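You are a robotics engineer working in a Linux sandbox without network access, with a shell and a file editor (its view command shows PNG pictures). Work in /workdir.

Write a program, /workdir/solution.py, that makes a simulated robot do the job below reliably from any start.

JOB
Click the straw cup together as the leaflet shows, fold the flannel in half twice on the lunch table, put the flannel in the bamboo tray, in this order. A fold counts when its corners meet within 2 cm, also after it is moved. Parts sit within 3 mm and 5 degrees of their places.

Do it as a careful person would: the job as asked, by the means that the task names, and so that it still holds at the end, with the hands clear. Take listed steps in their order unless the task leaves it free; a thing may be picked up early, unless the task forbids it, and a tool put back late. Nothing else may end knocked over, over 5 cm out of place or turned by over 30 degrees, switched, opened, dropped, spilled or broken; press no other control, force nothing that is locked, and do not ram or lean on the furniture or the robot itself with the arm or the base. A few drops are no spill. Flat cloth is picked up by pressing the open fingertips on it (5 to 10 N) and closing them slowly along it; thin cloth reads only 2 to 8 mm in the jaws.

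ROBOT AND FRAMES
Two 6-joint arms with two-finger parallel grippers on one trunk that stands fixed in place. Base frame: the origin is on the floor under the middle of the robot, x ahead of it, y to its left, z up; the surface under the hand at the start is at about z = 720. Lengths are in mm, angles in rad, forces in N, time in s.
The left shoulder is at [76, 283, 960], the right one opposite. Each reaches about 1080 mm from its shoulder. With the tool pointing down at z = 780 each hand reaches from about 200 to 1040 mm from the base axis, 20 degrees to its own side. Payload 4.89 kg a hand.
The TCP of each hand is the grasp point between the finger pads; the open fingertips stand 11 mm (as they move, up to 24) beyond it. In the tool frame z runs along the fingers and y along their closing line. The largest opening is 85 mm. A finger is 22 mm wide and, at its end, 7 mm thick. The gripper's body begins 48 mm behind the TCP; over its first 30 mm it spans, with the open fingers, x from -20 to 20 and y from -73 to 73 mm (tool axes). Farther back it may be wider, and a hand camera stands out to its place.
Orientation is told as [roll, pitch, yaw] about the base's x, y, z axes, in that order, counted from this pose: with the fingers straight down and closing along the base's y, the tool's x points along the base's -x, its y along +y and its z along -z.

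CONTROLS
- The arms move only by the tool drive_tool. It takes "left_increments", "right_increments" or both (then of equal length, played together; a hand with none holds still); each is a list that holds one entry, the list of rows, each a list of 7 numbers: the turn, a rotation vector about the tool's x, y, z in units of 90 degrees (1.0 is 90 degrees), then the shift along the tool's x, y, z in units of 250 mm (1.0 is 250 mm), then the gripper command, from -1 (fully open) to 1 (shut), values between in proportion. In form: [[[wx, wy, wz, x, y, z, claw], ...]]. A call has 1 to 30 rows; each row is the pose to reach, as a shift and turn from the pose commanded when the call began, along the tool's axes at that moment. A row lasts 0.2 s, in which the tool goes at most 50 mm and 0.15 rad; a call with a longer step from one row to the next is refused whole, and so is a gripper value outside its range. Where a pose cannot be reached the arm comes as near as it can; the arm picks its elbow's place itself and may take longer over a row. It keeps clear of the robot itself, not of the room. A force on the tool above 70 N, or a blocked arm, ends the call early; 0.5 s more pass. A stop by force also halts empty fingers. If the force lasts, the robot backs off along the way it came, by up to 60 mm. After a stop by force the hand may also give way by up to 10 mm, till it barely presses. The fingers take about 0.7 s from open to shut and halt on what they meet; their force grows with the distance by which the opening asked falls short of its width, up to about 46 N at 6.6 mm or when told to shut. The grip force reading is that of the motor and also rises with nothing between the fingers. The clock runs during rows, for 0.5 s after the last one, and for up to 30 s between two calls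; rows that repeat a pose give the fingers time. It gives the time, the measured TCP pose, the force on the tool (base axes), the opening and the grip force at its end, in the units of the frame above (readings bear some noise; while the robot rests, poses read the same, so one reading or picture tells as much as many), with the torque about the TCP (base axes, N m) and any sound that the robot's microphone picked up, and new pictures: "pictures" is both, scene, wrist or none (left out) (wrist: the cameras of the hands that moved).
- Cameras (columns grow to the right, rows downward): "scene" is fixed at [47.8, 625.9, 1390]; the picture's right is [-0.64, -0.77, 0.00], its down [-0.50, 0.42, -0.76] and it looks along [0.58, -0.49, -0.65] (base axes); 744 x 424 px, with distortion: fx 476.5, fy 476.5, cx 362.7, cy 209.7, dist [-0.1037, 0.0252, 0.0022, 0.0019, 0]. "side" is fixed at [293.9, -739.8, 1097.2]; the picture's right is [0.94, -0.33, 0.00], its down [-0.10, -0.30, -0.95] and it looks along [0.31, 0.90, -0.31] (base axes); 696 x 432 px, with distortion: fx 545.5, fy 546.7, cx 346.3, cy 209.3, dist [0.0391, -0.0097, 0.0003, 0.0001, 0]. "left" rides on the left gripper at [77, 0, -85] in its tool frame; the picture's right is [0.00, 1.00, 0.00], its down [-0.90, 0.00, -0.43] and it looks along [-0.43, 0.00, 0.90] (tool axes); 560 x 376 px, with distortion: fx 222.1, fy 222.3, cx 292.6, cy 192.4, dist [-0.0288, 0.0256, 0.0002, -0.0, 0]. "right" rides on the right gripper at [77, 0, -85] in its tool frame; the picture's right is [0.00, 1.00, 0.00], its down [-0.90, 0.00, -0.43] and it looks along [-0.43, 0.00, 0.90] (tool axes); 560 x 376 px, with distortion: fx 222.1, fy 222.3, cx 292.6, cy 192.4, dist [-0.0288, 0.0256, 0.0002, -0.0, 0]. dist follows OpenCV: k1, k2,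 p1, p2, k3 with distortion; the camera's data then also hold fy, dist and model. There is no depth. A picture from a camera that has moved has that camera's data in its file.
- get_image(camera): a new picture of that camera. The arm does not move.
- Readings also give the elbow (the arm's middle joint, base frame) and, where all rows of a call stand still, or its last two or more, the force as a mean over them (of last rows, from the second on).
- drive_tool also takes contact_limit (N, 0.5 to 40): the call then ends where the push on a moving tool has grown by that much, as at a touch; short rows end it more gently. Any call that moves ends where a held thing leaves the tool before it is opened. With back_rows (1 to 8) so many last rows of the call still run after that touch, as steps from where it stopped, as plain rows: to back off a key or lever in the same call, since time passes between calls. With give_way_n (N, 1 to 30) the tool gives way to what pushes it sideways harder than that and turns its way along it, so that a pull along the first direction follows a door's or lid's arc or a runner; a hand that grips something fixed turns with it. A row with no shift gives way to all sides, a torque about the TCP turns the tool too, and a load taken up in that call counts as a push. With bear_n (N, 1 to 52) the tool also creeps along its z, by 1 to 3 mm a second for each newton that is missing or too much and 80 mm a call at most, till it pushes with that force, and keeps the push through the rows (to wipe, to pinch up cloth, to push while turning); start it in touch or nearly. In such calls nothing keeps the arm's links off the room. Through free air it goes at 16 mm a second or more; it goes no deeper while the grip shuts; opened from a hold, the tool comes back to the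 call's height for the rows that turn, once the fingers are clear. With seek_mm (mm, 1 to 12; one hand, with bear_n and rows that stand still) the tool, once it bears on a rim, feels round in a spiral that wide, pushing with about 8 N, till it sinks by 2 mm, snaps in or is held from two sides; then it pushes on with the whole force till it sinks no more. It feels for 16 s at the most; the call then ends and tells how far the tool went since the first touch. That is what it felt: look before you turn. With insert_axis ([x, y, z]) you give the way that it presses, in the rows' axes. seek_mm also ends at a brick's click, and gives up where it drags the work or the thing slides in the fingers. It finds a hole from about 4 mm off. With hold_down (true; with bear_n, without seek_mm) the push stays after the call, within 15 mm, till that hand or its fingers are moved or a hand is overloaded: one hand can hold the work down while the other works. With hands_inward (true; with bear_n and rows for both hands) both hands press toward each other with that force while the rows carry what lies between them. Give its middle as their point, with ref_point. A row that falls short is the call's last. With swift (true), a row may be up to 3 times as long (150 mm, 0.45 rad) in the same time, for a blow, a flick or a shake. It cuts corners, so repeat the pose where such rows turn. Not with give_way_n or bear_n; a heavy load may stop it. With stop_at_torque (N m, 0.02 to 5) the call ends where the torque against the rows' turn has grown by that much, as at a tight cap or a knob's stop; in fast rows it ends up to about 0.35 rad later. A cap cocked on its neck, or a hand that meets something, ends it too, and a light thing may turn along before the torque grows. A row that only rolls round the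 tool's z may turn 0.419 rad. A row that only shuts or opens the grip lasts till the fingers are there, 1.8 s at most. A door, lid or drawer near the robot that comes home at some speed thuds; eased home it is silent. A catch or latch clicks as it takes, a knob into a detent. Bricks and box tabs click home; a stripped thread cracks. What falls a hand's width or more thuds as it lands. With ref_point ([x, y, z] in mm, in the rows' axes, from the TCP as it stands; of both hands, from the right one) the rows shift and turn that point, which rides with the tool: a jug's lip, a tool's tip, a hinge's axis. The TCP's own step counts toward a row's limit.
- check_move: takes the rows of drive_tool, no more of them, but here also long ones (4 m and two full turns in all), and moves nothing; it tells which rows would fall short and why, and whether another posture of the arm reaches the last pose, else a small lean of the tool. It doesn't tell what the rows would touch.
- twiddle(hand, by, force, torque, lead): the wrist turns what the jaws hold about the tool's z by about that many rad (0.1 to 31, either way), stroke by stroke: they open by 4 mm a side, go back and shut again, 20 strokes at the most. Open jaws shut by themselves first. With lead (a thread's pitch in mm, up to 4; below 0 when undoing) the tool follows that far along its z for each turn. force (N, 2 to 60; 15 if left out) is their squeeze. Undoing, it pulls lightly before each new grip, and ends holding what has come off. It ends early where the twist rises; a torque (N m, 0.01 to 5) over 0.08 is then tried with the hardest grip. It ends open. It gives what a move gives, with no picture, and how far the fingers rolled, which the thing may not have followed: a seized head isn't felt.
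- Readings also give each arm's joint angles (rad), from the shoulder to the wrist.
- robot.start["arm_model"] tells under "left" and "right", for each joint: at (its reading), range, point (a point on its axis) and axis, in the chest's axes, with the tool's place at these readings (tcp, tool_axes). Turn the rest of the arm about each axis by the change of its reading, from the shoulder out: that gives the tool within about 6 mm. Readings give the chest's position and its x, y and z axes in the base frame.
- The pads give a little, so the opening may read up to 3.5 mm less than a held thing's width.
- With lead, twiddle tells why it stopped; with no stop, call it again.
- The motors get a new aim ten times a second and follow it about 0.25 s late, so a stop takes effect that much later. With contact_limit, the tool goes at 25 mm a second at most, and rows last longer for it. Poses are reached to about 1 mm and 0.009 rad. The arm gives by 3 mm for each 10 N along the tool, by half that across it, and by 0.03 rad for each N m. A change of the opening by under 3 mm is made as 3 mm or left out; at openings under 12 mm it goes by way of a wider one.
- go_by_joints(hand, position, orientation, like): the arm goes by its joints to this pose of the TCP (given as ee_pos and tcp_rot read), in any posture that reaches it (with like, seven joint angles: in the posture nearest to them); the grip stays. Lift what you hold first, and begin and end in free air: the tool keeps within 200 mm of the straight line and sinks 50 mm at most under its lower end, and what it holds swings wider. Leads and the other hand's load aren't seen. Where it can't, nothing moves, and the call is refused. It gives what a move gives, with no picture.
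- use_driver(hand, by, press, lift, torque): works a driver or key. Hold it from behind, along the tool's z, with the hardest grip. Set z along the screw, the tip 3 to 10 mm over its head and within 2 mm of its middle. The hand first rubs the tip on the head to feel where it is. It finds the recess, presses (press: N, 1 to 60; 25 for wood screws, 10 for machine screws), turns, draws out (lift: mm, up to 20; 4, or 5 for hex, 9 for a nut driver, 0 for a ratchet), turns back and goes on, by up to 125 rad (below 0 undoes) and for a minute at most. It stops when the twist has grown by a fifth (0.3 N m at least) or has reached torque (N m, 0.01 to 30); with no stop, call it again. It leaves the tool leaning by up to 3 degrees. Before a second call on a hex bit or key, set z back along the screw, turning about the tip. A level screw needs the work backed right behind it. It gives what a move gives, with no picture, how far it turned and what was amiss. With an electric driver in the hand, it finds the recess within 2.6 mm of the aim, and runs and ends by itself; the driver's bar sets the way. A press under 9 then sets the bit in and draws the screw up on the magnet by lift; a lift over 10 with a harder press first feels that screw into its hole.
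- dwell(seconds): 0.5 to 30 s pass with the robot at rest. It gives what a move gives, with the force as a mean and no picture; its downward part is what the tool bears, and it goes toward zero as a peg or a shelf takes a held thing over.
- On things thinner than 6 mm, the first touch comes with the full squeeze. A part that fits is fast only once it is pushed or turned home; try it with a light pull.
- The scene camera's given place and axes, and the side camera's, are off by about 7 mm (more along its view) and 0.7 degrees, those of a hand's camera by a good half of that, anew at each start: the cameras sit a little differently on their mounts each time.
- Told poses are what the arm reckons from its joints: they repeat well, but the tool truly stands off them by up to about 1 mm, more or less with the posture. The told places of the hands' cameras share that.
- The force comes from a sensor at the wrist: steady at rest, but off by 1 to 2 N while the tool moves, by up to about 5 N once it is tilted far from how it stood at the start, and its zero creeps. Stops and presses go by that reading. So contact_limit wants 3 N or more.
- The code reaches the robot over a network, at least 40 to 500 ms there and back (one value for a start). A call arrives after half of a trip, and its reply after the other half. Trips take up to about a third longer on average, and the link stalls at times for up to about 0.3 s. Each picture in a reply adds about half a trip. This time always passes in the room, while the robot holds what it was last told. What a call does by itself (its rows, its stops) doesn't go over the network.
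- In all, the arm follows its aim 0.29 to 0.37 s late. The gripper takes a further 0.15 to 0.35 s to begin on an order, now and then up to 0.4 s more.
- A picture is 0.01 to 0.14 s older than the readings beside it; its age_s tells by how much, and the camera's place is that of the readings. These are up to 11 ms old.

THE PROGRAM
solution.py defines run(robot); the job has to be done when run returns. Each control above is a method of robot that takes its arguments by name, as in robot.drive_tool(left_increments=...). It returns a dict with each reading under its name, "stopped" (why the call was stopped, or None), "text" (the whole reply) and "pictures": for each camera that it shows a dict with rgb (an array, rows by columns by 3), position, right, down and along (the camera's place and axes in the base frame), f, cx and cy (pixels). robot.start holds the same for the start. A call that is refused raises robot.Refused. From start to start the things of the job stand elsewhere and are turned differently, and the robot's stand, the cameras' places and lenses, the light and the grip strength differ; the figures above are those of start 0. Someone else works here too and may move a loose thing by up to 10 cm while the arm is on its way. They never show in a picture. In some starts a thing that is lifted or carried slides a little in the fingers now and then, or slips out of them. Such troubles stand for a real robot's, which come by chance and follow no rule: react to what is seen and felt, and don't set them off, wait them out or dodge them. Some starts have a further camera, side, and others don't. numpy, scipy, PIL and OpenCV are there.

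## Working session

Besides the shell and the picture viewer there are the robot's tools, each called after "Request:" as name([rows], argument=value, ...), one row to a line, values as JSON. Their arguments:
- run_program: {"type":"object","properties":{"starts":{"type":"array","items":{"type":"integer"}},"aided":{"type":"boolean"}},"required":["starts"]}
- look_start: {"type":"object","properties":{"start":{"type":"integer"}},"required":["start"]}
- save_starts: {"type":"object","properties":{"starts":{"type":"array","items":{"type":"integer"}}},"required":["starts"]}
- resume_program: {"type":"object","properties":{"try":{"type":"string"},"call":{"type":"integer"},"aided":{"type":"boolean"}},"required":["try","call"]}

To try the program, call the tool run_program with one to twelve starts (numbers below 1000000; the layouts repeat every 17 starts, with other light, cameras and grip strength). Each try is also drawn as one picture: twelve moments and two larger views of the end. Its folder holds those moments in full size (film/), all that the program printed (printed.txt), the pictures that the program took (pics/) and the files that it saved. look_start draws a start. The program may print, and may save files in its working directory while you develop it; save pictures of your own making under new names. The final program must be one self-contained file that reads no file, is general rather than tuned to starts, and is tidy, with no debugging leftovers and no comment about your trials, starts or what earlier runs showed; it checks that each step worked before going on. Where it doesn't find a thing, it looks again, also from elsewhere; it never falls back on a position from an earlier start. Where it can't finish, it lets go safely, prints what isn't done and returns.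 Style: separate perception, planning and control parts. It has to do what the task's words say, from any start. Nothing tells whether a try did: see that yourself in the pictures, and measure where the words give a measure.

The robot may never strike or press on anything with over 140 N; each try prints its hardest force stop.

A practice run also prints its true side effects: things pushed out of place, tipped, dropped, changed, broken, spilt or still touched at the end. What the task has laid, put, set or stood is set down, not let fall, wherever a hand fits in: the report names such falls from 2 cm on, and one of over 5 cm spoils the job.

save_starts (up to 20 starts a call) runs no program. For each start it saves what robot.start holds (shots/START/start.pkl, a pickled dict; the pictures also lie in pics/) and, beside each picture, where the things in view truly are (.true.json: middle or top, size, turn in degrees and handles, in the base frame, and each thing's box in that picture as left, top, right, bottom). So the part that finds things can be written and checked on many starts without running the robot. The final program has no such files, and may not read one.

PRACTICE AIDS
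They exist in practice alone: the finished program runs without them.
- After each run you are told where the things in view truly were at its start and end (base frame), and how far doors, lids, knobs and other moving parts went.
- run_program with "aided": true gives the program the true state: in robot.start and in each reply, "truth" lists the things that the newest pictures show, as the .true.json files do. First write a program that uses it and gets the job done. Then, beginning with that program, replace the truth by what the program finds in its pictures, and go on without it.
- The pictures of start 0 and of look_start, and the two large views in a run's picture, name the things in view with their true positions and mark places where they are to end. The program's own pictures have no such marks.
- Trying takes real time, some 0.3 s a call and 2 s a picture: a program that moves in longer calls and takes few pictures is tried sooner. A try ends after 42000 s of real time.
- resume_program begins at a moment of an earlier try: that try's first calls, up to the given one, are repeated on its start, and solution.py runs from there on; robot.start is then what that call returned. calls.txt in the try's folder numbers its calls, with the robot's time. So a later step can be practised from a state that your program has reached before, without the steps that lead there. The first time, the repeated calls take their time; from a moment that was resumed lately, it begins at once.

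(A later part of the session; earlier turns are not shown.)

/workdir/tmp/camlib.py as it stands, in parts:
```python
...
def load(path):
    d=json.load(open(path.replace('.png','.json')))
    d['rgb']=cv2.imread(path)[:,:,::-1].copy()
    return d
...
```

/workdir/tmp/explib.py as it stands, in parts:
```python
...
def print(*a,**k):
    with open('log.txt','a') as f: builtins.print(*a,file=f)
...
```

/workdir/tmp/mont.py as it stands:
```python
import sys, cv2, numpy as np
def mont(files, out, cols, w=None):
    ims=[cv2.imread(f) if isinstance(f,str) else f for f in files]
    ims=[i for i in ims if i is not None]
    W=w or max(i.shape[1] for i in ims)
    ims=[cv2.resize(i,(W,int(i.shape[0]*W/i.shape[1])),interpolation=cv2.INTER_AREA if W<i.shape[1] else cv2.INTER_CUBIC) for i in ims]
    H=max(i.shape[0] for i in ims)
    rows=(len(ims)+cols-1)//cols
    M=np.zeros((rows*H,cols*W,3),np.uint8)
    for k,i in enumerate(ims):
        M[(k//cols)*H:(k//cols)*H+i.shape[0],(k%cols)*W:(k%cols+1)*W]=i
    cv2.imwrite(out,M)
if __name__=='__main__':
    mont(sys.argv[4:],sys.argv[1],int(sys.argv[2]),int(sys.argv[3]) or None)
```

```bash
cd /workdir; ls; ls runs; cat tmp/explib.py; echo ------; sed -n '/^def run/,$p' solution.py | head -250
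```

```text
pics
runs
shots
solution.py
start0
tmp
002_start0
003_start0
004_start0
004_start1
004_start13
004_start9
005_start111
005_start128
005_start26
005_start43
005_start60
005_start77
005_start9
005_start94
006_start0
006_start10
006_start12
006_start13
006_start15
006_start16
006_start2
006_start3
006_start5
006_start6
006_start7
006_start8
import numpy as np, cv2, time
from scipy.spatial.transform import Rotation as Rot
import builtins
def print(*a,**k):
    with open('log.txt','a') as f: builtins.print(*a,file=f)
R0=np.diag([-1.,1,-1])
def rpy(r,p,y): return Rot.from_euler('xyz',[r,p,y]).as_matrix()@R0
def yawR(d,pitch=0,roll=0): return rpy(np.radians(roll),np.radians(pitch),np.radians(d))
def tip(g): return 24-57.15*(1-np.sqrt(1-(-0.103+g/114.3)**2))
STD=('time_s','ee_pos','tcp_rot','contact_force','mean force','ft_torque','finger_gap','grip_force','joint angles','elbow','joints allow','chest','stops so far','stopped')
def extra(r): return ' | '.join(l for l in r['text'].split('\n') if not any(k in l.split(':')[0] for k in STD))
class Arm:
    def __init__(s,robot,hand):
        s.robot=robot;s.hand=hand;s.r=robot.start;s.sync();s.gap=robot.start[hand+'_finger_gap'] if robot.start[hand+'_grip_force']<15 else 0
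    @property
    def m(s): return np.array(s.r[s.hand+'_ee_pos'])
    @property
    def F(s): return np.array(s.r[s.hand+'_contact_force'])
    def sync(s,force=False):
        s.p=s.m;s.R=rpy(*s.r[s.hand+'_tcp_rot'])
        if force: s.p=s.p-s.R@(np.array([.15,.15,.3])*(s.R.T@s.F))
    def count(s,p,R,step):
        return max(1,int(np.ceil(max(np.linalg.norm(p-s.p)/step,Rot.from_matrix(s.R.T@R).magnitude()/0.14))))
    def row(s,p,R,gap):
        return list(Rot.from_matrix(s.R.T@R).as_rotvec()/(np.pi/2))+list(s.R.T@(p-s.p)/250)+[float(np.clip(1-2*gap/85,-1,1))]
    def after(s,r,p,R,gap,tag,t,kw):
        s.r=r;s.p=p;s.R=R;s.gap=gap;h=s.hand
        print(tag,h[0],p.round(1).tolist(),'>',r[h+'_ee_pos'],r[h+'_tcp_rot'],'F',r[h+'_contact_force'],'g',r[h+'_finger_gap'],r[h+'_grip_force'],(r['stopped'] or '')[11:70],r['time_s'],round(time.time()-t),extra(r),flush=True)
        if r['stopped']: s.sync()
        elif 'bear_n' in kw: s.sync(True)
        elif np.linalg.norm(s.F)<2.5 and np.linalg.norm(s.m-s.p)>1.6: s.sync()
    def go(s,p=None,R=None,gap=None,**kw): return move([(s,[(p,R,gap)])],**kw)
    def path(s,ways,**kw): return move([(s,ways)],**kw)
    def z(s,z,**kw): return s.go([s.p[0],s.p[1],z],**kw)
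    def fine(s,p,**kw):
        p=np.array(p,float); s.go(p,**kw)
        e=p-s.m
        if np.linalg.norm(e[:2])>0.5: s.go(s.p+e,tag='  corr')
        return s.r
def move(jobs,step=45,hold=0,n=None,tag='',ramp=False,**kw):
    cur=[(a.p,a.R,a.gap) for a,_ in jobs]; poses=[[] for _ in jobs]
    for k in range(len(jobs[0][1])):
        nxt=[]
        for (a,w),c in zip(jobs,cur):
            p,R,g=(list(w[k])+[None,None])[:3]
            nxt.append((c[0] if p is None else np.array(p,float),c[1] if R is None else R,c[2] if g is None else g))
        N=n or max(max(1,int(np.ceil(max(np.linalg.norm(b[0]-c[0])/step,Rot.from_matrix(c[1].T@b[1]).magnitude()/0.14)))) for b,c in zip(nxt,cur))
        for P,b,c in zip(poses,nxt,cur):
            w=Rot.from_matrix(c[1].T@b[1]).as_rotvec()
            P+=[(c[0]+(b[0]-c[0])*i/N,c[1]@Rot.from_rotvec(w*i/N).as_matrix(),c[2]+(b[2]-c[2])*i/N if ramp else b[2]) for i in range(1,N+1)]
        cur=nxt
    for P in poses: P+=[P[-1]]*hold
    for i in range(0,len(poses[0]),30):
        t=time.time(); k=dict(kw)
        if i+30<len(poses[0]): k.pop('pictures',None)
        r=jobs[0][0].robot.drive_tool(**{a.hand+'_increments':[[a.row(*q) for q in P[i:i+30]]] for (a,_),P in zip(jobs,poses)},**k)
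        for (a,_),P in zip(jobs,poses): a.after(r,*P[i:i+30][-1],tag,t,kw)
        if r['stopped']: break
    return r
def truth(r,name):
    for t in r.get('truth',[]):
        if name in t['name']: return t
def tp(r,*names):
    for n in names:
        t=truth(r,n)
        if t: print('   TRUE',n,t['centre'],*( (t['own_corners'],t['lies_open'],t['top_z']) if n=='flannel' else (t['yaw'],t['tilt'],t['foot_top_z'])))

def unit(v): v=np.array(v,float); return v/np.linalg.norm(v)
def yaw_for(n,near=0):
    y=np.degrees(np.arctan2(-n[0],n[1]))
    return near+(y-near+90)%180-90

def corners(r): return np.array(truth(r,'flannel')['own_corners'])[:,:2]
def pinch(jobs,op=60,din=70,force=9,rows=4,shift=0.,lift=790,top=727,roll=0):
    """jobs: (arm, corner xy, inward dir, yaw or R)"""
    J=[]
    for a,c,n,y in jobs:
        n=np.r_[unit(n),0]; R=yawR(y) if np.isscalar(y) else y
        R=Rot.from_rotvec(np.cross([0,0,-1],n)*np.radians(roll)).as_matrix()@R
        J.append((a,np.r_[c,0]+n*(din-op/2),n,R))
    def tcp(c,R,g,z): return c+[0,0,z]-R[:,2]*tip(g)
    move([(a,[([*a.p[:2],max(a.p[2],810)],None,op),(c+[0,0,830],R),(tcp(c,R,op,top+10),)]) for a,c,n,R in J],pictures='wrist',tag='above')
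    for a,c,n,R in J: a.go(tcp(c,R,op,716),step=4,contact_limit=3.5,tag='touch')
    z=[(a.m+R[:,2]*tip(op))[2]-0.3*force for a,c,n,R in J]
    gs=list(np.linspace(op,14,rows+1))[1:]+[0]
    r=move([(a,[(tcp(c,R,op,z0+.5),None,op),(tcp(c,R,op,z0),None,op)]+[(tcp(c+n*shift*(op-max(g,6))/2,R,g,z0+0.05*i),None,g) for i,g in enumerate(gs)]) for (a,c,n,R),z0 in zip(J,z)],hold=1,tag='close')
    r=move([(a,[([*a.p[:2],lift],)]) for a,c,n,R in J],step=15,pictures='wrist',tag='lift'); tp(r,'flannel')
    print('PINCH',op,din,force,rows,shift,roll,[r[j[0].hand+'_finger_gap'] for j in J],np.round(z,1))
    return [r[j[0].hand+'_finger_gap']>1.5 for j in J],r
def release(arms,ends,op=30):
    r=move([(A,[(None,None,op),(A.p+[0,0,1],),(A.p+[0,0,2],),(A.p+[0,0,3],),(A.p+[0,0,50],),([*e,930],yawR(0,15),85)]) for A,e in zip(arms,ends)],pictures='both',tag='release'); tp(r,'flannel')
    return r
------
def run(robot):
    idx=[648.5,692.9,523.5,598.5,610.4,720.2,521.7,513.9,578.6,700.4,677.3,599.1]
    k=int(np.argmin(np.abs(np.array(idx)-robot.start['left_ee_pos'][0])))
    t0=time.time()
    L=Arm(robot,'left');R=Arm(robot,'right'); r=robot.start
    cx,cy,_=truth(r,'lunch table')['top']; O=np.array([cx,cy])
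    h=truth(r,'holder'); hy=(h['yaw']+90)%180-90; c=h['centre'][:2]
    R.path([([*c,900],yawR(hy),85),([*c,770],)]); R.go(gap=0); s=90 if hy>0 else -90
    R.path([([*c,793],),([cx-300,cy-140,793],yawR(s)),([cx-305,cy-370,793],),([cx-305,cy-370,770.5],)],step=30); R.go(gap=85)
    R.path([([cx-305,cy-370,900],),([cx-200,cy-330,930],yawR(0))])
    m=np.array(truth(r,'flannel')['centre'][:2]); goal=O+[-225,-60]; mode=k%2
    print('HEAP',mode)
    if mode==0:
        ok,r=pinch([(L,m+[10,-35],(0,1),0)],op=70,din=70,top=775,lift=775,force=7)
        L.go([*goal,775],yawR(-45),step=25); L.z(762); r=release([L],[goal+[60,0]],60)
    else:
        L.path([([*m,830],yawR(70),85),([*m,790],)]); L.z(730,step=4,contact_limit=4,tag='touch'); z=L.m[2]-1.5
        L.z(z); L.go([*goal,z],yawR(25),step=20,tag='slide'); r=release([L],[goal+[60,0]],85)
    L.go([cx-200,cy+250,900],yawR(0))
    shift=(k//2)%2
    f=truth(r,'flannel'); m=np.array(f['centre'][:2])
    for A,j,near in((R,2,60),(L,3,-40)):
        for i in range(3):
            n=m-corners(r)[j]; ok,r=pinch([(A,corners(r)[j],n,yaw_for(n,near))],shift=shift,lift=765)
            if ok[0]: break
        else: return
    ym=cy-45; xm=cx-250
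    r=move([(L,[([*L.p[:2],880],),([xm,ym+112,1070],yawR(-70))]),(R,[([*R.p[:2],880],),([xm,ym-112,1070],yawR(70))])],step=35,tag='up'); tp(r,'flannel')
    r=move([(L,[([xm,ym+150,1070],)]),(R,[([xm,ym-150,1070],)])],step=3,contact_limit=3,pictures='both',tag='stretch'); tp(r,'flannel')
    yl,yr=L.p[1]-4,R.p[1]+4
    W=[(cx-390,1070),(cx-390,1010),(cx-330,920),(cx-200,795),(cx-120,765),(cx-85,755)]
    r=move([(L,[([x,yl,z],yawR(-90+9*i)) for i,(x,z) in enumerate(W)]),(R,[([x,yr,z],yawR(90-9*i)) for i,(x,z) in enumerate(W)])],step=25,tag='lay'); tp(r,'flannel')
    r=release([L,R],[O+[-150,85],O+[-150,-175]])
    C=corners(r); print('SIDES',np.linalg.norm(C-np.roll(C,1,0),axis=1).round(),time.time()-t0)
    if truth(r,'flannel')['lies_open']<0.85: return
    m=C.mean(0); near=sorted(np.argsort(C[:,0])[:2],key=lambda k:-C[k,1]); far=sorted(np.argsort(C[:,0])[2:],key=lambda k:-C[k,1])
    jobs=[(A,C[j],m-C[j],yaw_for(m-C[j],0)) for A,j in zip((L,R),far)]
    ok,r=pinch(jobs,shift=shift)
    if not all(ok): return
    C2=corners(r); f=unit(C2[near].mean(0)-C2[far].mean(0)); e=unit(C2[near[0]]-C2[near[1]]); mid=C2[near].mean(0)-f*42
    half=np.linalg.norm(L.p-R.p)/2-(0 if shift else 1.5); ways=[]
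    for (A,c,n,y),sg in zip(jobs,(1,-1)):
        a=A.p[:2]; b=mid+sg*e*half
        ways.append((A,[([*(a+(b-a)*(1-np.cos(np.pi*s))/2),758+max(32*(1-s),90*np.sin(np.pi*s))],yawR(y-sg*90*s)) for s in np.linspace(0,1,9)[1:]]))
    ways=[(A,[(p,yawR(j[3]+sg*90*s)) for (p,_),s in zip(w,np.linspace(0,1,9)[1:])]) for (A,w),j,sg in zip(ways,jobs,(-1,1))]
    r=move(ways,step=25,pictures='wrist',tag='fold'); tp(r,'flannel')
    r=release([L,R],[O+[-220,85],O+[-220,-175]])
    C=corners(r); print('FOLD1',shift,[(round(float((C[a]-C[b])@f)),round(float((C[a]-C[b])@e))) for a,b in zip(far,near)],time.time()-t0)
    # second fold
    cl=(C[far[0]]+C[near[0]])/2; cr=(C[far[1]]+C[near[1]])/2; e=unit(cl-cr); g=np.array([e[1],-e[0]]); v=k//2%3 if k<6 else (k//2+1)%3
    print('VARIANT',v)
    R.go([cx-200,cy-400,960],yawR(0)); y=yaw_for(e,0)
    if v<2:
        a=cr+g*(65 if k%2 else 45)
        ok,r=pinch([(L,a,e,y)],**(dict(op=70,din=78,force=10) if v==0 else dict(op=80,din=62,force=10,roll=6)),shift=1,top=738)
        a=L.p[:2]; b=cl+g*(65 if k%2 else 45)-e*(55 if v==0 else 45)
        r=L.path([([*(a+(b-a)*(1-np.cos(np.pi*s))/2),770+max(20*(1-s),80*np.sin(np.pi*s))],yawR(y)) for s in np.linspace(0,1,9)[1:]],step=25,pictures='both',tag='fold2'); tp(r,'flannel')
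        r=release([L],[O+[-220,0]],40)
    else:
        a=(cl+cr)/2+g*60
        ok,r=pinch([(L,a-e*40,e,y)],op=80,din=80,force=10,top=738)
        a=L.p[:2]
        r=L.z(900,step=25,pictures='both'); tp(r,'flannel')
        r=L.path([([*(a+e*d),z],) for d,z in((10,880),(50,830),(110,790),(150,770))],step=20,pictures='both',tag='fold2'); tp(r,'flannel')
        r=release([L],[O+[-220,0]],40)
    C=corners(r); print('FOLD2',v,(C-C.mean(0)).round().tolist(),time.time()-t0)
    m=np.array(truth(r,'flannel')['centre'][:2]); T=truth(r,'bamboo') or truth(robot.start,'bamboo'); tc=np.array(T['centre'][:2])
    n=unit(m-C.mean(0)); y=yaw_for(n,0)
    ok,r=pinch([(L,C.mean(0),n,y)],op=80,din=65,force=10,roll=0 if k%2 else 10,shift=1,top=750)
    ds=[np.array([np.cos(t),np.sin(t)]) for t in np.radians(T['yaw']+45+90*np.arange(4))]; d=max(ds,key=lambda d:d@n)
    y2=y+np.degrees(np.arctan2(n[0]*d[1]-n[1]*d[0],n@d))
    r=L.path([([*(L.p[:2]+n*40),870],),([*(L.p[:2]+n*60),970],),([*(tc+d*90),970],yawR(y2))],step=30,pictures='both'); tp(r,'flannel')
    r=L.path([([*(tc+d*s),z],) for s,z in((90,925),(60,870),(0,810),(-45,780),(-60,772))],step=20,pictures='both',tag='tray'); tp(r,'flannel')
    r=release([L],[tc+[50,0]],45)
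    C=corners(r); print('TRAY',(C-C.mean(0)).round().tolist(),np.array(truth(r,'flannel')['centre'][:2])-tc,time.time()-t0)
```

```bash
cd /workdir; for s in 0 3 6 12 13 15 16 2 5 7 8 10; do echo == $s; grep -A1 -E '^(stretch|lay) r' runs/006_start$s/log.txt | cut -c1-260 | grep TRUE; grep -E 'SIDES|FOLD|TRAY|VARI' runs/006_start$s/log.txt | cut -c1-200; done; ls runs/006_start0/pics
```

```text
== 0
   TRUE flannel [492.0, 60.0, 949.0] [[471.0, 217.0, 821.0], [475.0, -71.0, 811.0], [499.0, -74.0, 1031.0], [506.0, 164.0, 1035.0]] 0.16 1067.0
   TRUE flannel [568.0, 54.0, 725.0] [[423.0, 203.0, 723.0], [432.0, -90.0, 735.0], [649.0, -75.0, 721.0], [675.0, 171.0, 723.0]] 0.9 750.0
SIDES [292. 293. 214. 278.] 854.7796139717102
FOLD1 0 [(-5, -19), (-134, 69)] 1187.3581063747406
VARIANT 0
FOLD2 0 [[-14.0, 48.0], [-6.0, -115.0], [84.0, 1.0], [-64.0, 67.0]] 1391.9158186912537
TRAY [[86.0, -68.0], [-15.0, -58.0], [-63.0, 134.0], [-7.0, -8.0]] [-52.  21.] 1828.484577178955
== 3
   TRUE flannel [591.0, 31.0, 948.0] [[581.0, 192.0, 824.0], [575.0, -83.0, 792.0], [615.0, -93.0, 1026.0], [606.0, 117.0, 1034.0]] 0.15 1073.0
   TRUE flannel [669.0, 18.0, 726.0] [[525.0, 168.0, 723.0], [528.0, -123.0, 727.0], [768.0, -103.0, 722.0], [774.0, 124.0, 723.0]] 0.86 757.0
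SIDES [293. 291. 247. 264.] 660.3007626533508
FOLD1 1 [(34, -18), (-115, 44)] 907.2663233280182
VARIANT 1
FOLD2 1 [[6.0, 40.0], [-38.0, -77.0], [66.0, 14.0], [-33.0, 23.0]] 1122.4325530529022
TRAY [[66.0, -78.0], [-116.0, -3.0], [-65.0, 129.0], [115.0, -49.0]] [-19.   4.] 1436.526973247528
== 6
   TRUE flannel [594.0, 75.0, 942.0] [[607.0, 230.0, 812.0], [582.0, -59.0, 797.0], [605.0, -72.0, 1028.0], [605.0, 174.0, 1034.0]] 0.14 1070.0
   TRUE flannel [675.0, 61.0, 726.0] [[586.0, 203.0, 723.0], [620.0, -87.0, 723.0], [765.0, -79.0, 722.0], [774.0, 181.0, 723.0]] 0.77 749.0
SIDES [219. 292. 147. 287.] 831.0085597038269
== 12
   TRUE flannel [542.0, 115.0, 946.0] [[540.0, 267.0, 811.0], [519.0, -17.0, 807.0], [554.0, -14.0, 1030.0], [556.0, 216.0, 1034.0]] 0.13 1069.0
   TRUE flannel [614.0, 109.0, 735.0] [[460.0, 239.0, 723.0], [486.0, -6.0, 753.0], [717.0, -25.0, 723.0], [723.0, 224.0, 723.0]] 0.8 794.0
SIDES [293. 246. 262. 290.] 892.3994200229645
FOLD1 0 [(-75, -9), (-88, -8)] 1209.9646530151367
VARIANT 2
FOLD2 2 [[-36.0, -1.0], [-28.0, -73.0], [78.0, 9.0], [-14.0, 66.0]] 1468.191923379898
TRAY [[-3.0, -20.0], [-13.0, -10.0], [85.0, -17.0], [-69.0, 47.0]] [  7. -31.] 1766.6302177906036
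== 13
   TRUE flannel [495.0, 12.0, 945.0] [[481.0, 165.0, 810.0], [474.0, -117.0, 803.0], [500.0, -125.0, 1027.0], [507.0, 119.0, 1033.0]] 0.14 1066.0
   TRUE flannel [581.0, 1.0, 726.0] [[492.0, 144.0, 723.0], [518.0, -144.0, 723.0], [665.0, -131.0, 723.0], [676.0, 125.0, 723.0]] 0.76 751.0
SIDES [220. 290. 212. 290.] 669.9381287097931
FOLD1 0 [(18, -9), (34, 2)] 993.905971288681
VARIANT 2
FOLD2 2 [[48.0, 10.0], [-14.0, -14.0], [-2.0, -24.0], [-32.0, 29.0]] 1200.9354305267334
TRAY [[45.0, -18.0], [-40.0, -8.0], [-1.0, -24.0], [-5.0, 48.0]] [-25. -21.] 1501.4024560451508
== 15
   TRUE flannel [546.0, 60.0, 947.0] [[554.0, 206.0, 806.0], [548.0, -82.0, 808.0], [552.0, -52.0, 1041.0], [555.0, 165.0, 1035.0]] 0.13 1076.0
   TRUE flannel [619.0, 55.0, 726.0] [[536.0, 197.0, 723.0], [551.0, -91.0, 723.0], [721.0, -56.0, 726.0], [720.0, 175.0, 723.0]] 0.79 757.0
SIDES [215. 287. 214. 286.] 665.6064658164978
FOLD1 1 [(-68, -25), (-61, -3)] 913.2790780067444
VARIANT 0
FOLD2 0 [[-57.0, 52.0], [31.0, -89.0], [39.0, -13.0], [-13.0, 51.0]] 1094.2773144245148
TRAY [[-92.0, -3.0], [-38.0, -75.0], [98.0, 21.0], [34.0, 57.0]] [46.  8.] 1459.050504207611
== 16
   TRUE flannel [597.0, -34.0, 950.0] [[608.0, 120.0, 819.0], [566.0, -156.0, 806.0], [602.0, -172.0, 1028.0], [606.0, 66.0, 1036.0]] 0.16 1067.0
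   TRUE flannel [680.0, -51.0, 726.0] [[583.0, 87.0, 723.0], [626.0, -199.0, 723.0], [767.0, -180.0, 723.0], [772.0, 72.0, 722.0]] 0.77 747.0
SIDES [221. 289. 211. 286.] 584.1930434703827
FOLD1 1 [(-70, -35), (-43, 19)] 844.9889600276947
VARIANT 0
FOLD2 0 [[-49.0, 144.0], [-8.0, -144.0], [33.0, -120.0], [23.0, 120.0]] 948.5617792606354
TRAY [[-21.0, 36.0], [-52.0, 32.0], [-5.0, -38.0], [79.0, -32.0]] [  0. -14.] 1208.1176588535309
== 2
   TRUE flannel [441.0, 18.0, 947.0] [[434.0, 177.0, 820.0], [421.0, -112.0, 803.0], [452.0, -121.0, 1026.0], [458.0, 118.0, 1033.0]] 0.18 1065.0
   TRUE flannel [518.0, 8.0, 725.0] [[365.0, 154.0, 723.0], [384.0, -139.0, 724.0], [616.0, -132.0, 723.0], [625.0, 121.0, 723.0]] 0.91 752.0
SIDES [293. 294. 283. 289.] 577.3198125362396
FOLD1 0 [(13, 2), (25, -5)] 920.6741206645966
VARIANT 0
FOLD2 0 [[8.0, 34.0], [16.0, -48.0], [-22.0, -22.0], [-2.0, 36.0]] 1108.2085437774658
TRAY [[4.0, -90.0], [-8.0, 27.0], [-19.0, 75.0], [24.0, -11.0]] [  6. -11.] 1367.7084202766418
== 5
   TRUE flannel [600.0, 66.0, 949.0] [[617.0, 220.0, 818.0], [579.0, -61.0, 804.0], [603.0, -68.0, 1027.0], [606.0, 168.0, 1035.0]] 0.15 1069.0
   TRUE flannel [673.0, 52.0, 726.0] [[515.0, 188.0, 723.0], [549.0, -103.0, 725.0], [768.0, -77.0, 723.0], [773.0, 173.0, 723.0]] 0.9 750.0
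SIDES [293. 293. 278. 290.] 577.2310869693756
FOLD1 1 [(8, 2), (28, 2)] 785.2767579555511
VARIANT 1
FOLD2 1 [[2.0, -12.0], [14.0, -2.0], [-11.0, 24.0], [-6.0, -10.0]] 949.1534819602966
TRAY [[-3.0, -58.0], [4.0, 26.0], [-13.0, 40.0], [13.0, -7.0]] [-12.   4.] 1160.5692193508148
== 7
   TRUE flannel [546.0, -68.0, 941.0] [[537.0, 103.0, 828.0], [557.0, -161.0, 771.0], [536.0, -245.0, 1024.0], [557.0, 21.0, 1033.0]] 0.12 1067.0
   TRUE flannel [618.0, -84.0, 726.0] [[486.0, 80.0, 723.0], [462.0, -204.0, 724.0], [714.0, -250.0, 723.0], [726.0, 21.0, 723.0]] 0.88 752.0
SIDES [294. 286. 275. 286.] 705.0049257278442
FOLD1 0 [(16, 6), (36, 5)] 1006.0338401794434
VARIANT 2
FOLD2 2 [[11.0, -4.0], [14.0, -12.0], [-20.0, -4.0], [-5.0, 19.0]] 1234.59961271286
TRAY [[18.0, -16.0], [24.0, -25.0], [-14.0, -28.0], [-28.0, 70.0]] [-4. -5.] 1493.8266716003418
== 8
   TRUE flannel [598.0, 111.0, 947.0] [[610.0, 258.0, 811.0], [605.0, -31.0, 810.0], [601.0, -20.0, 1031.0], [605.0, 216.0, 1035.0]] 0.13 1072.0
   TRUE flannel [662.0, 107.0, 725.0] [[508.0, 249.0, 723.0], [527.0, -39.0, 724.0], [769.0, -28.0, 723.0], [770.0, 224.0, 723.0]] 0.89 754.0
SIDES [292. 288. 281. 288.] 658.6859340667725
FOLD1 1 [(15, 0), (35, 5)] 895.7846112251282
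VARIANT 1
FOLD2 1 [[6.0, -10.0], [15.0, -5.0], [-12.0, 25.0], [-9.0, -10.0]] 1080.8714759349823
TRAY [[8.0, -21.0], [10.0, -2.0], [-8.0, 29.0], [-10.0, -6.0]] [-13.  18.] 1324.2336683273315
== 10
   TRUE flannel [591.0, 13.0, 947.0] [[554.0, 165.0, 816.0], [567.0, -115.0, 804.0], [602.0, -120.0, 1027.0], [604.0, 117.0, 1034.0]] 0.18 1065.0
   TRUE flannel [673.0, 0.0, 726.0] [[514.0, 135.0, 723.0], [565.0, -134.0, 723.0], [767.0, -127.0, 723.0], [772.0, 122.0, 723.0]] 0.89 750.0
SIDES [293. 274. 259. 290.] 634.9718334674835
FOLD1 1 [(16, 5), (43, -6)] 909.2720234394073
VARIANT 1
FOLD2 1 [[12.0, 20.0], [12.0, -35.0], [-22.0, -9.0], [-2.0, 24.0]] 1143.3493571281433
TRAY [[-7.0, -54.0], [-19.0, 58.0], [-21.0, 98.0], [47.0, -102.0]] [ 0. -7.] 1390.5149953365326
000_left.json
000_left.png
000_right.json
000_right.png
000_scene.json
000_scene.png
000_side.json
000_side.png
009_left.json
009_left.png
013_left.json
013_left.png
017_left.json
017_left.png
017_scene.json
017_scene.png
019_right.json
019_right.png
024_right.json
024_right.png
025_left.json
025_left.png
030_left.json
030_left.png
033_left.json
033_left.png
033_right.json
033_right.png
033_scene.json
033_scene.png
036_left.json
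036_left.png
036_right.json
036_right.png
036_scene.json
036_scene.png
037_left.json
037_left.png
037_right.json
037_right.png
043_left.json
043_left.png
043_right.json
043_right.png
044_left.json
044_left.png
044_right.json
044_right.png
046_left.json
046_left.png
046_right.json
046_right.png
046_scene.json
046_scene.png
048_left.json
048_left.png
052_left.json
052_left.png
054_left.json
054_left.png
054_scene.json
054_scene.png
055_left.json
055_left.png
055_scene.json
055_scene.png
056_left.json
056_left.png
060_left.json
060_left.png
061_left.json
061_left.png
061_scene.json
061_scene.png
062_left.json
062_left.png
062_scene.json
062_scene.png
063_left.json
063_left.png
063_scene.json
063_scene.png
```

```bash
cd /workdir; python tmp/mont.py tmp/a.png 3 620 runs/006_start0/pics/033_scene.png runs/006_start0/pics/036_scene.png runs/006_start0/pics/036_right.png runs/006_start0/pics/033_left.png runs/006_start0/pics/033_right.png runs/006_start0/pics/036_left.png; ls runs/006_start{6,13,3}/pics | grep scene.png
```

```text
000_scene.png
014_scene.png
029_scene.png
032_scene.png
042_scene.png
050_scene.png
051_scene.png
052_scene.png
058_scene.png
059_scene.png
060_scene.png
000_scene.png
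016_scene.png
031_scene.png
034_scene.png
044_scene.png
052_scene.png
053_scene.png
059_scene.png
060_scene.png
061_scene.png
000_scene.png
016_scene.png
031_scene.png
034_scene.png
```

View /workdir/tmp/a.png

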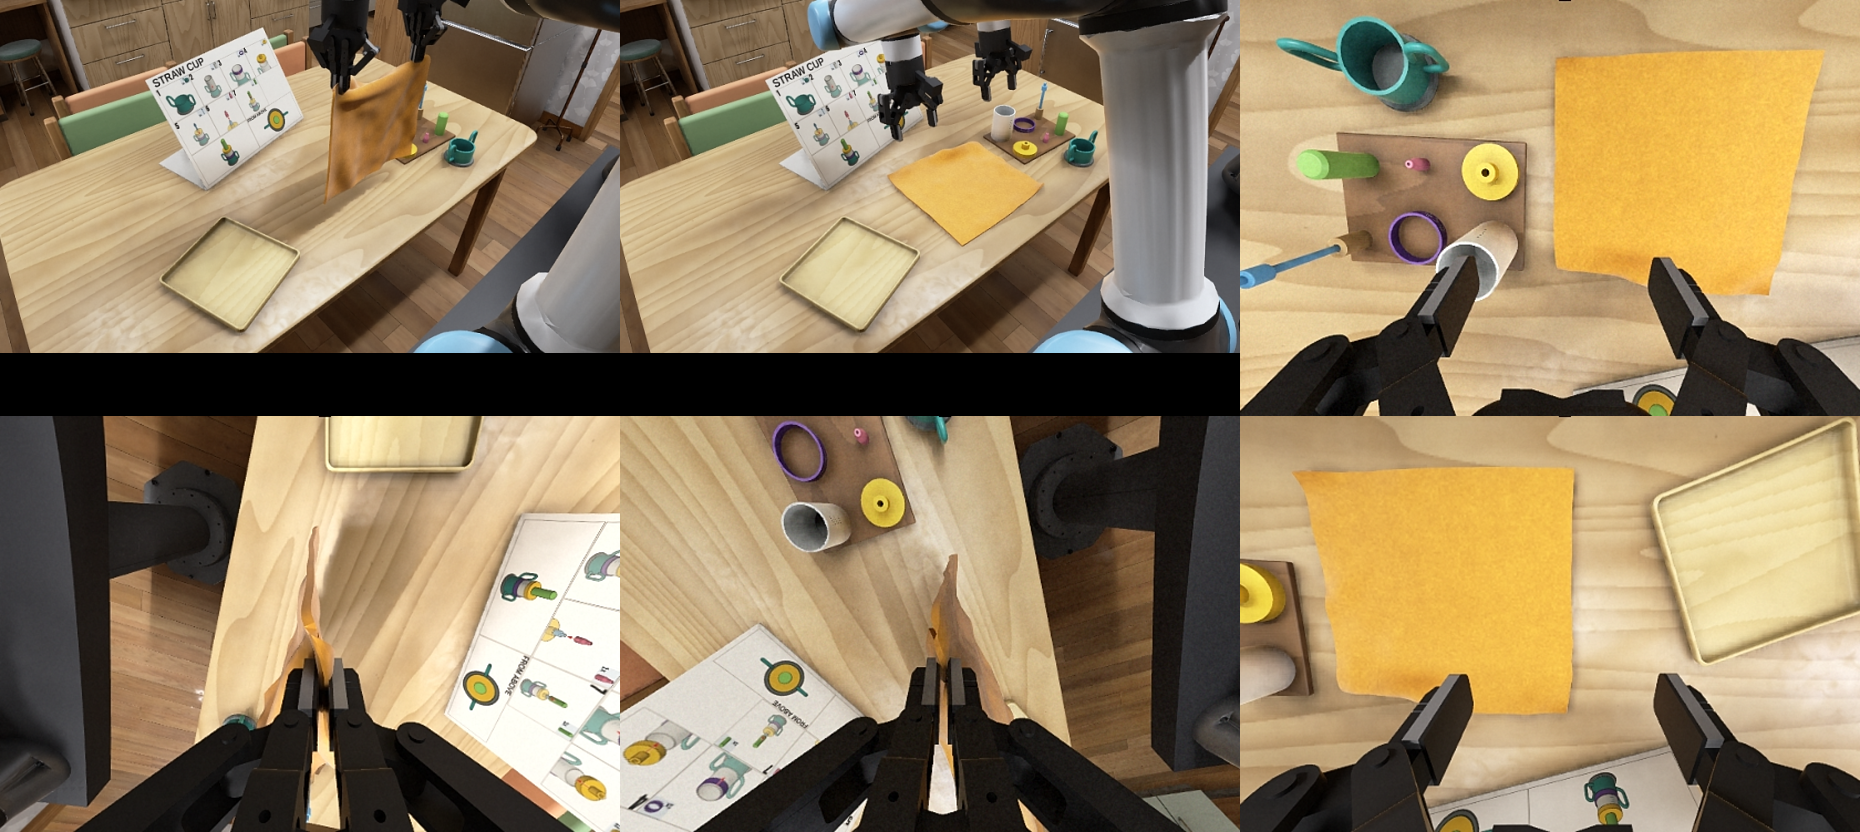

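```bash
cd /workdir; python -c "import mujoco" ; cat shots/0/pics/000_scene.true.json | python -c "
import json,sys
d=json.load(sys.stdin)
d=d if isinstance(d,list) else d.get('things',d)
for t in d:
    if 'flannel' in str(t): print(t)
"; sed -n '/FOLD1/,$p' runs/006_start7/log.txt | cut -c1-230; ls runs/006_start7/pics | grep png | tail -22 | tr '\n' ' '
```

```text
{'name': 'flannel', 'centre': [595.0, 195.0, 738.0], 'corners': [[757.0, 214.0, 723.0], [760.0, 241.0, 727.0], [561.0, 301.0, 725.0], [488.0, 127.0, 736.0]], 'top_z': 775.0, 'own_corners': [[499.0, 207.0, 723.0], [582.0, 133.0, 723.0], [771.0, 226.0, 723.0], [561.0, 301.0, 725.0]], 'lies_open': 0.38, 'box': [284, 205, 416, 277]}
FOLD1 0 [(16, 6), (36, 5)] 1006.0338401794434
VARIANT 2
 r [600.0, -450.0, 960.0] > [600.3, -449.9, 959.5] [0.0, 0.003, -0.002] F [-0.3, 0.5, -0.6] g 84.7 0.1  112.8 8 
above l [543.4, -75.8, 760.7] > [543.2, -76.0, 760.8] [-0.002, -0.002, -0.194] F [-0.2, 0.8, 0.4] g 80.2 0.1  115.5 8 
touch l [543.4, -75.8, 728.7] > [543.4, -76.5, 740.6] [-0.002, -0.002, -0.192] F [-0.7, 0.9, 2.8] g 80.2 0.6 row 7 (left hand): the force on the tool changed by as much 118.0 15 
close l [543.4, -75.8, 748.8] > [544.2, -75.5, 751.3] [-0.005, -0.004, -0.194] F [0.5, 0.3, 6.3] g 9.5 37.6  123.6 70 
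lift l [543.4, -75.8, 790.0] > [543.1, -75.2, 789.4] [-0.004, 0.0, -0.194] F [-0.2, 0.9, -0.2] g 9.1 38.0  125.1 24 
   TRUE flannel [552.0, -77.0, 744.0] [[506.0, 27.0, 723.0], [477.0, -158.0, 723.0], [444.0, -147.0, 724.0], [492.0, 34.0, 725.0]] 0.38 800.0
PINCH 80 80 10 4 0.0 0 [9.1] [724.9]
 l [543.4, -75.8, 900.0] > [543.3, -75.3, 899.1] [-0.004, 0.0, -0.194] F [-0.3, 0.5, -0.5] g 9.1 37.6  127.2 29 
   TRUE flannel [552.0, -78.0, 830.0] [[494.0, -59.0, 761.0], [497.0, -81.0, 761.0], [460.0, -104.0, 777.0], [487.0, -32.0, 769.0]] 0.11 910.0
fold2 l [572.3, 71.3, 770.0] > [572.4, 72.3, 770.0] [0.002, -0.002, -0.196] F [-0.5, 0.0, 0.5] g 9.1 37.7  131.1 46 
   TRUE flannel [575.0, 31.0, 738.0] [[506.0, -19.0, 723.0], [509.0, -26.0, 727.0], [476.0, -19.0, 724.0], [490.0, 4.0, 723.0]] 0.25 781.0
release l [580.0, -50.0, 930.0] > [579.8, -50.5, 929.6] [0.0, 0.261, -0.005] F [-0.1, 0.1, 0.2] g 85.1 0.2  134.9 29 
   TRUE flannel [576.0, 34.0, 735.0] [[506.0, -19.0, 723.0], [509.0, -27.0, 727.0], [475.0, -19.0, 724.0], [490.0, 4.0, 723.0]] 0.29 771.0
FOLD2 2 [[11.0, -4.0], [14.0, -12.0], [-20.0, -4.0], [-5.0, 19.0]] 1234.59961271286
above l [516.4, -2.3, 772.7] > [516.9, -1.8, 772.1] [-0.001, 0.003, -1.028] F [-0.2, 0.7, 0.2] g 80.2 0.0  138.6 8 
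touch l [516.4, -2.3, 728.7] > [517.0, -2.0, 746.5] [0.003, 0.004, -1.026] F [-0.6, 0.5, 2.5] g 80.6 0.9 row 9 (left hand): the force on the tool changed by as much 141.4 17 
close l [548.0, 17.0, 754.7] > [547.4, 16.6, 756.3] [0.005, -0.004, -1.031] F [0.7, 1.1, 7.2] g 9.1 39.8  145.2 52 
lift l [548.0, 17.0, 790.0] > [547.5, 17.8, 788.8] [0.002, 0.0, -1.03] F [-0.4, 0.4, -0.2] g 8.7 39.0  146.8 37 
   TRUE flannel [580.0, 38.0, 743.0] [[549.0, 11.0, 754.0], [553.0, 2.0, 760.0], [531.0, 10.0, 745.0], [498.0, 9.0, 732.0]] 0.24 788.0
PINCH 80 65 10 4 1 0 [8.7] [730.8]
 l [697.3, 285.6, 970.0] > [697.2, 286.0, 968.0] [-0.002, 0.001, -0.602] F [0.0, -0.1, -0.5] g 8.7 38.4  151.1 58 
   TRUE flannel [699.0, 295.0, 872.0] [[701.0, 281.0, 932.0], [710.0, 274.0, 938.0], [686.0, 274.0, 922.0], [604.0, 273.0, 741.0]] 0.15 967.0
tray l [613.4, 161.3, 772.0] > [614.9, 160.5, 772.1] [-0.002, 0.002, -0.593] F [0.2, 0.7, -0.2] g 8.7 38.3  155.5 59 
   TRUE flannel [644.0, 208.0, 742.0] [[618.0, 156.0, 735.0], [629.0, 149.0, 743.0], [604.0, 146.0, 728.0], [557.0, 215.0, 736.0]] 0.26 780.0
release l [697.0, 211.0, 930.0] > [696.1, 211.5, 930.4] [-0.005, 0.265, 0.0] F [-0.4, -0.9, -0.4] g 85.1 0.2  159.6 29 
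   TRUE flannel [643.0, 206.0, 739.0] [[600.0, 129.0, 728.0], [606.0, 120.0, 730.0], [568.0, 117.0, 729.0], [554.0, 215.0, 731.0]] 0.3 777.0
TRAY [[18.0, -16.0], [24.0, -25.0], [-14.0, -28.0], [-28.0, 70.0]] [-4. -5.] 1493.8266716003418
040_right.png 041_left.png 041_right.png 043_left.png 043_right.png 043_scene.png 045_left.png 050_left.png 051_left.png 051_scene.png 052_left.png 052_scene.png 053_left.png 053_scene.png 054_left.png 058_left.png 059_left.png 059_scene.png 060_left.png 060_scene.png 061_left.png 061_scene.png 
```

```bash
cd /workdir; P=runs/006_start7/pics; python tmp/mont.py tmp/a.png 3 640 $P/043_left.png $P/050_left.png $P/051_scene.png $P/052_left.png $P/053_left.png $P/053_scene.png; for s in 5 8 2 10; do sed -n '/^fold r/,$p' runs/006_start$s/log.txt | grep TRUE | cut -c1-200 | head -6; echo; done
```

```text
   TRUE flannel [596.0, 49.0, 729.0] [[518.0, 188.0, 723.0], [547.0, -93.0, 730.0], [591.0, -45.0, 731.0], [574.0, 136.0, 730.0]] 0.48 762.0
   TRUE flannel [592.0, 47.0, 727.0] [[519.0, 186.0, 723.0], [546.0, -96.0, 723.0], [518.0, -97.0, 732.0], [511.0, 187.0, 731.0]] 0.53 741.0
   TRUE flannel [592.0, 52.0, 740.0] [[520.0, 183.0, 723.0], [552.0, -53.0, 766.0], [534.0, -74.0, 785.0], [512.0, 185.0, 729.0]] 0.43 796.0
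   TRUE flannel [587.0, 124.0, 737.0] [[520.0, 183.0, 723.0], [540.0, 128.0, 752.0], [509.0, 126.0, 762.0], [513.0, 184.0, 727.0]] 0.24 777.0
   TRUE flannel [587.0, 133.0, 733.0] [[520.0, 183.0, 723.0], [532.0, 192.0, 742.0], [507.0, 218.0, 723.0], [512.0, 185.0, 727.0]] 0.3 767.0
   TRUE flannel [593.0, 127.0, 742.0] [[529.0, 173.0, 723.0], [567.0, 160.0, 790.0], [549.0, 165.0, 741.0], [552.0, 145.0, 754.0]] 0.24 797.0

   TRUE flannel [582.0, 105.0, 729.0] [[509.0, 245.0, 723.0], [531.0, -42.0, 724.0], [572.0, 13.0, 734.0], [564.0, 191.0, 729.0]] 0.47 760.0
   TRUE flannel [577.0, 104.0, 726.0] [[510.0, 244.0, 723.0], [532.0, -42.0, 723.0], [497.0, -40.0, 725.0], [495.0, 243.0, 734.0]] 0.53 741.0
   TRUE flannel [575.0, 110.0, 738.0] [[510.0, 244.0, 723.0], [532.0, 17.0, 770.0], [497.0, 4.0, 780.0], [495.0, 244.0, 734.0]] 0.45 795.0
   TRUE flannel [572.0, 180.0, 737.0] [[510.0, 244.0, 723.0], [524.0, 198.0, 752.0], [489.0, 189.0, 763.0], [496.0, 243.0, 737.0]] 0.26 777.0
   TRUE flannel [573.0, 189.0, 733.0] [[511.0, 245.0, 723.0], [520.0, 250.0, 746.0], [493.0, 280.0, 727.0], [496.0, 245.0, 725.0]] 0.31 769.0
   TRUE flannel [575.0, 189.0, 747.0] [[546.0, 212.0, 758.0], [549.0, 221.0, 814.0], [543.0, 226.0, 753.0], [539.0, 206.0, 761.0]] 0.24 814.0

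   TRUE flannel [461.0, 11.0, 729.0] [[389.0, 151.0, 723.0], [408.0, -130.0, 724.0], [465.0, -98.0, 730.0], [443.0, 109.0, 730.0]] 0.47 759.0
   TRUE flannel [459.0, 10.0, 727.0] [[390.0, 149.0, 723.0], [410.0, -132.0, 723.0], [385.0, -138.0, 724.0], [377.0, 150.0, 729.0]] 0.53 744.0
   TRUE flannel [458.0, 23.0, 740.0] [[392.0, 155.0, 723.0], [410.0, -70.0, 724.0], [390.0, -102.0, 750.0], [379.0, 157.0, 729.0]] 0.45 791.0
   TRUE flannel [455.0, 86.0, 737.0] [[393.0, 152.0, 723.0], [402.0, 67.0, 745.0], [383.0, 51.0, 750.0], [381.0, 153.0, 729.0]] 0.24 774.0
   TRUE flannel [455.0, 76.0, 736.0] [[392.0, 136.0, 723.0], [399.0, 54.0, 749.0], [362.0, 81.0, 754.0], [381.0, 139.0, 724.0]] 0.24 770.0
   TRUE flannel [473.0, 70.0, 740.0] [[415.0, 132.0, 723.0], [442.0, 49.0, 782.0], [427.0, 54.0, 767.0], [402.0, 134.0, 725.0]] 0.23 797.0

   TRUE flannel [603.0, 4.0, 729.0] [[523.0, 140.0, 723.0], [572.0, -129.0, 723.0], [604.0, -85.0, 731.0], [580.0, 87.0, 730.0]] 0.45 755.0
   TRUE flannel [599.0, 0.0, 727.0] [[528.0, 135.0, 723.0], [568.0, -130.0, 723.0], [525.0, -143.0, 732.0], [512.0, 137.0, 729.0]] 0.52 741.0
   TRUE flannel [601.0, 3.0, 744.0] [[535.0, 131.0, 723.0], [576.0, -97.0, 759.0], [552.0, -121.0, 789.0], [520.0, 133.0, 726.0]] 0.42 798.0
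   TRUE flannel [594.0, 82.0, 740.0] [[538.0, 128.0, 723.0], [558.0, 71.0, 745.0], [527.0, 61.0, 779.0], [523.0, 131.0, 724.0]] 0.21 781.0
   TRUE flannel [595.0, 84.0, 737.0] [[538.0, 126.0, 723.0], [537.0, 71.0, 747.0], [503.0, 97.0, 760.0], [524.0, 130.0, 723.0]] 0.24 777.0
   TRUE flannel [605.0, 85.0, 743.0] [[542.0, 126.0, 723.0], [578.0, 59.0, 779.0], [574.0, 71.0, 764.0], [527.0, 127.0, 725.0]] 0.21 797.0
```

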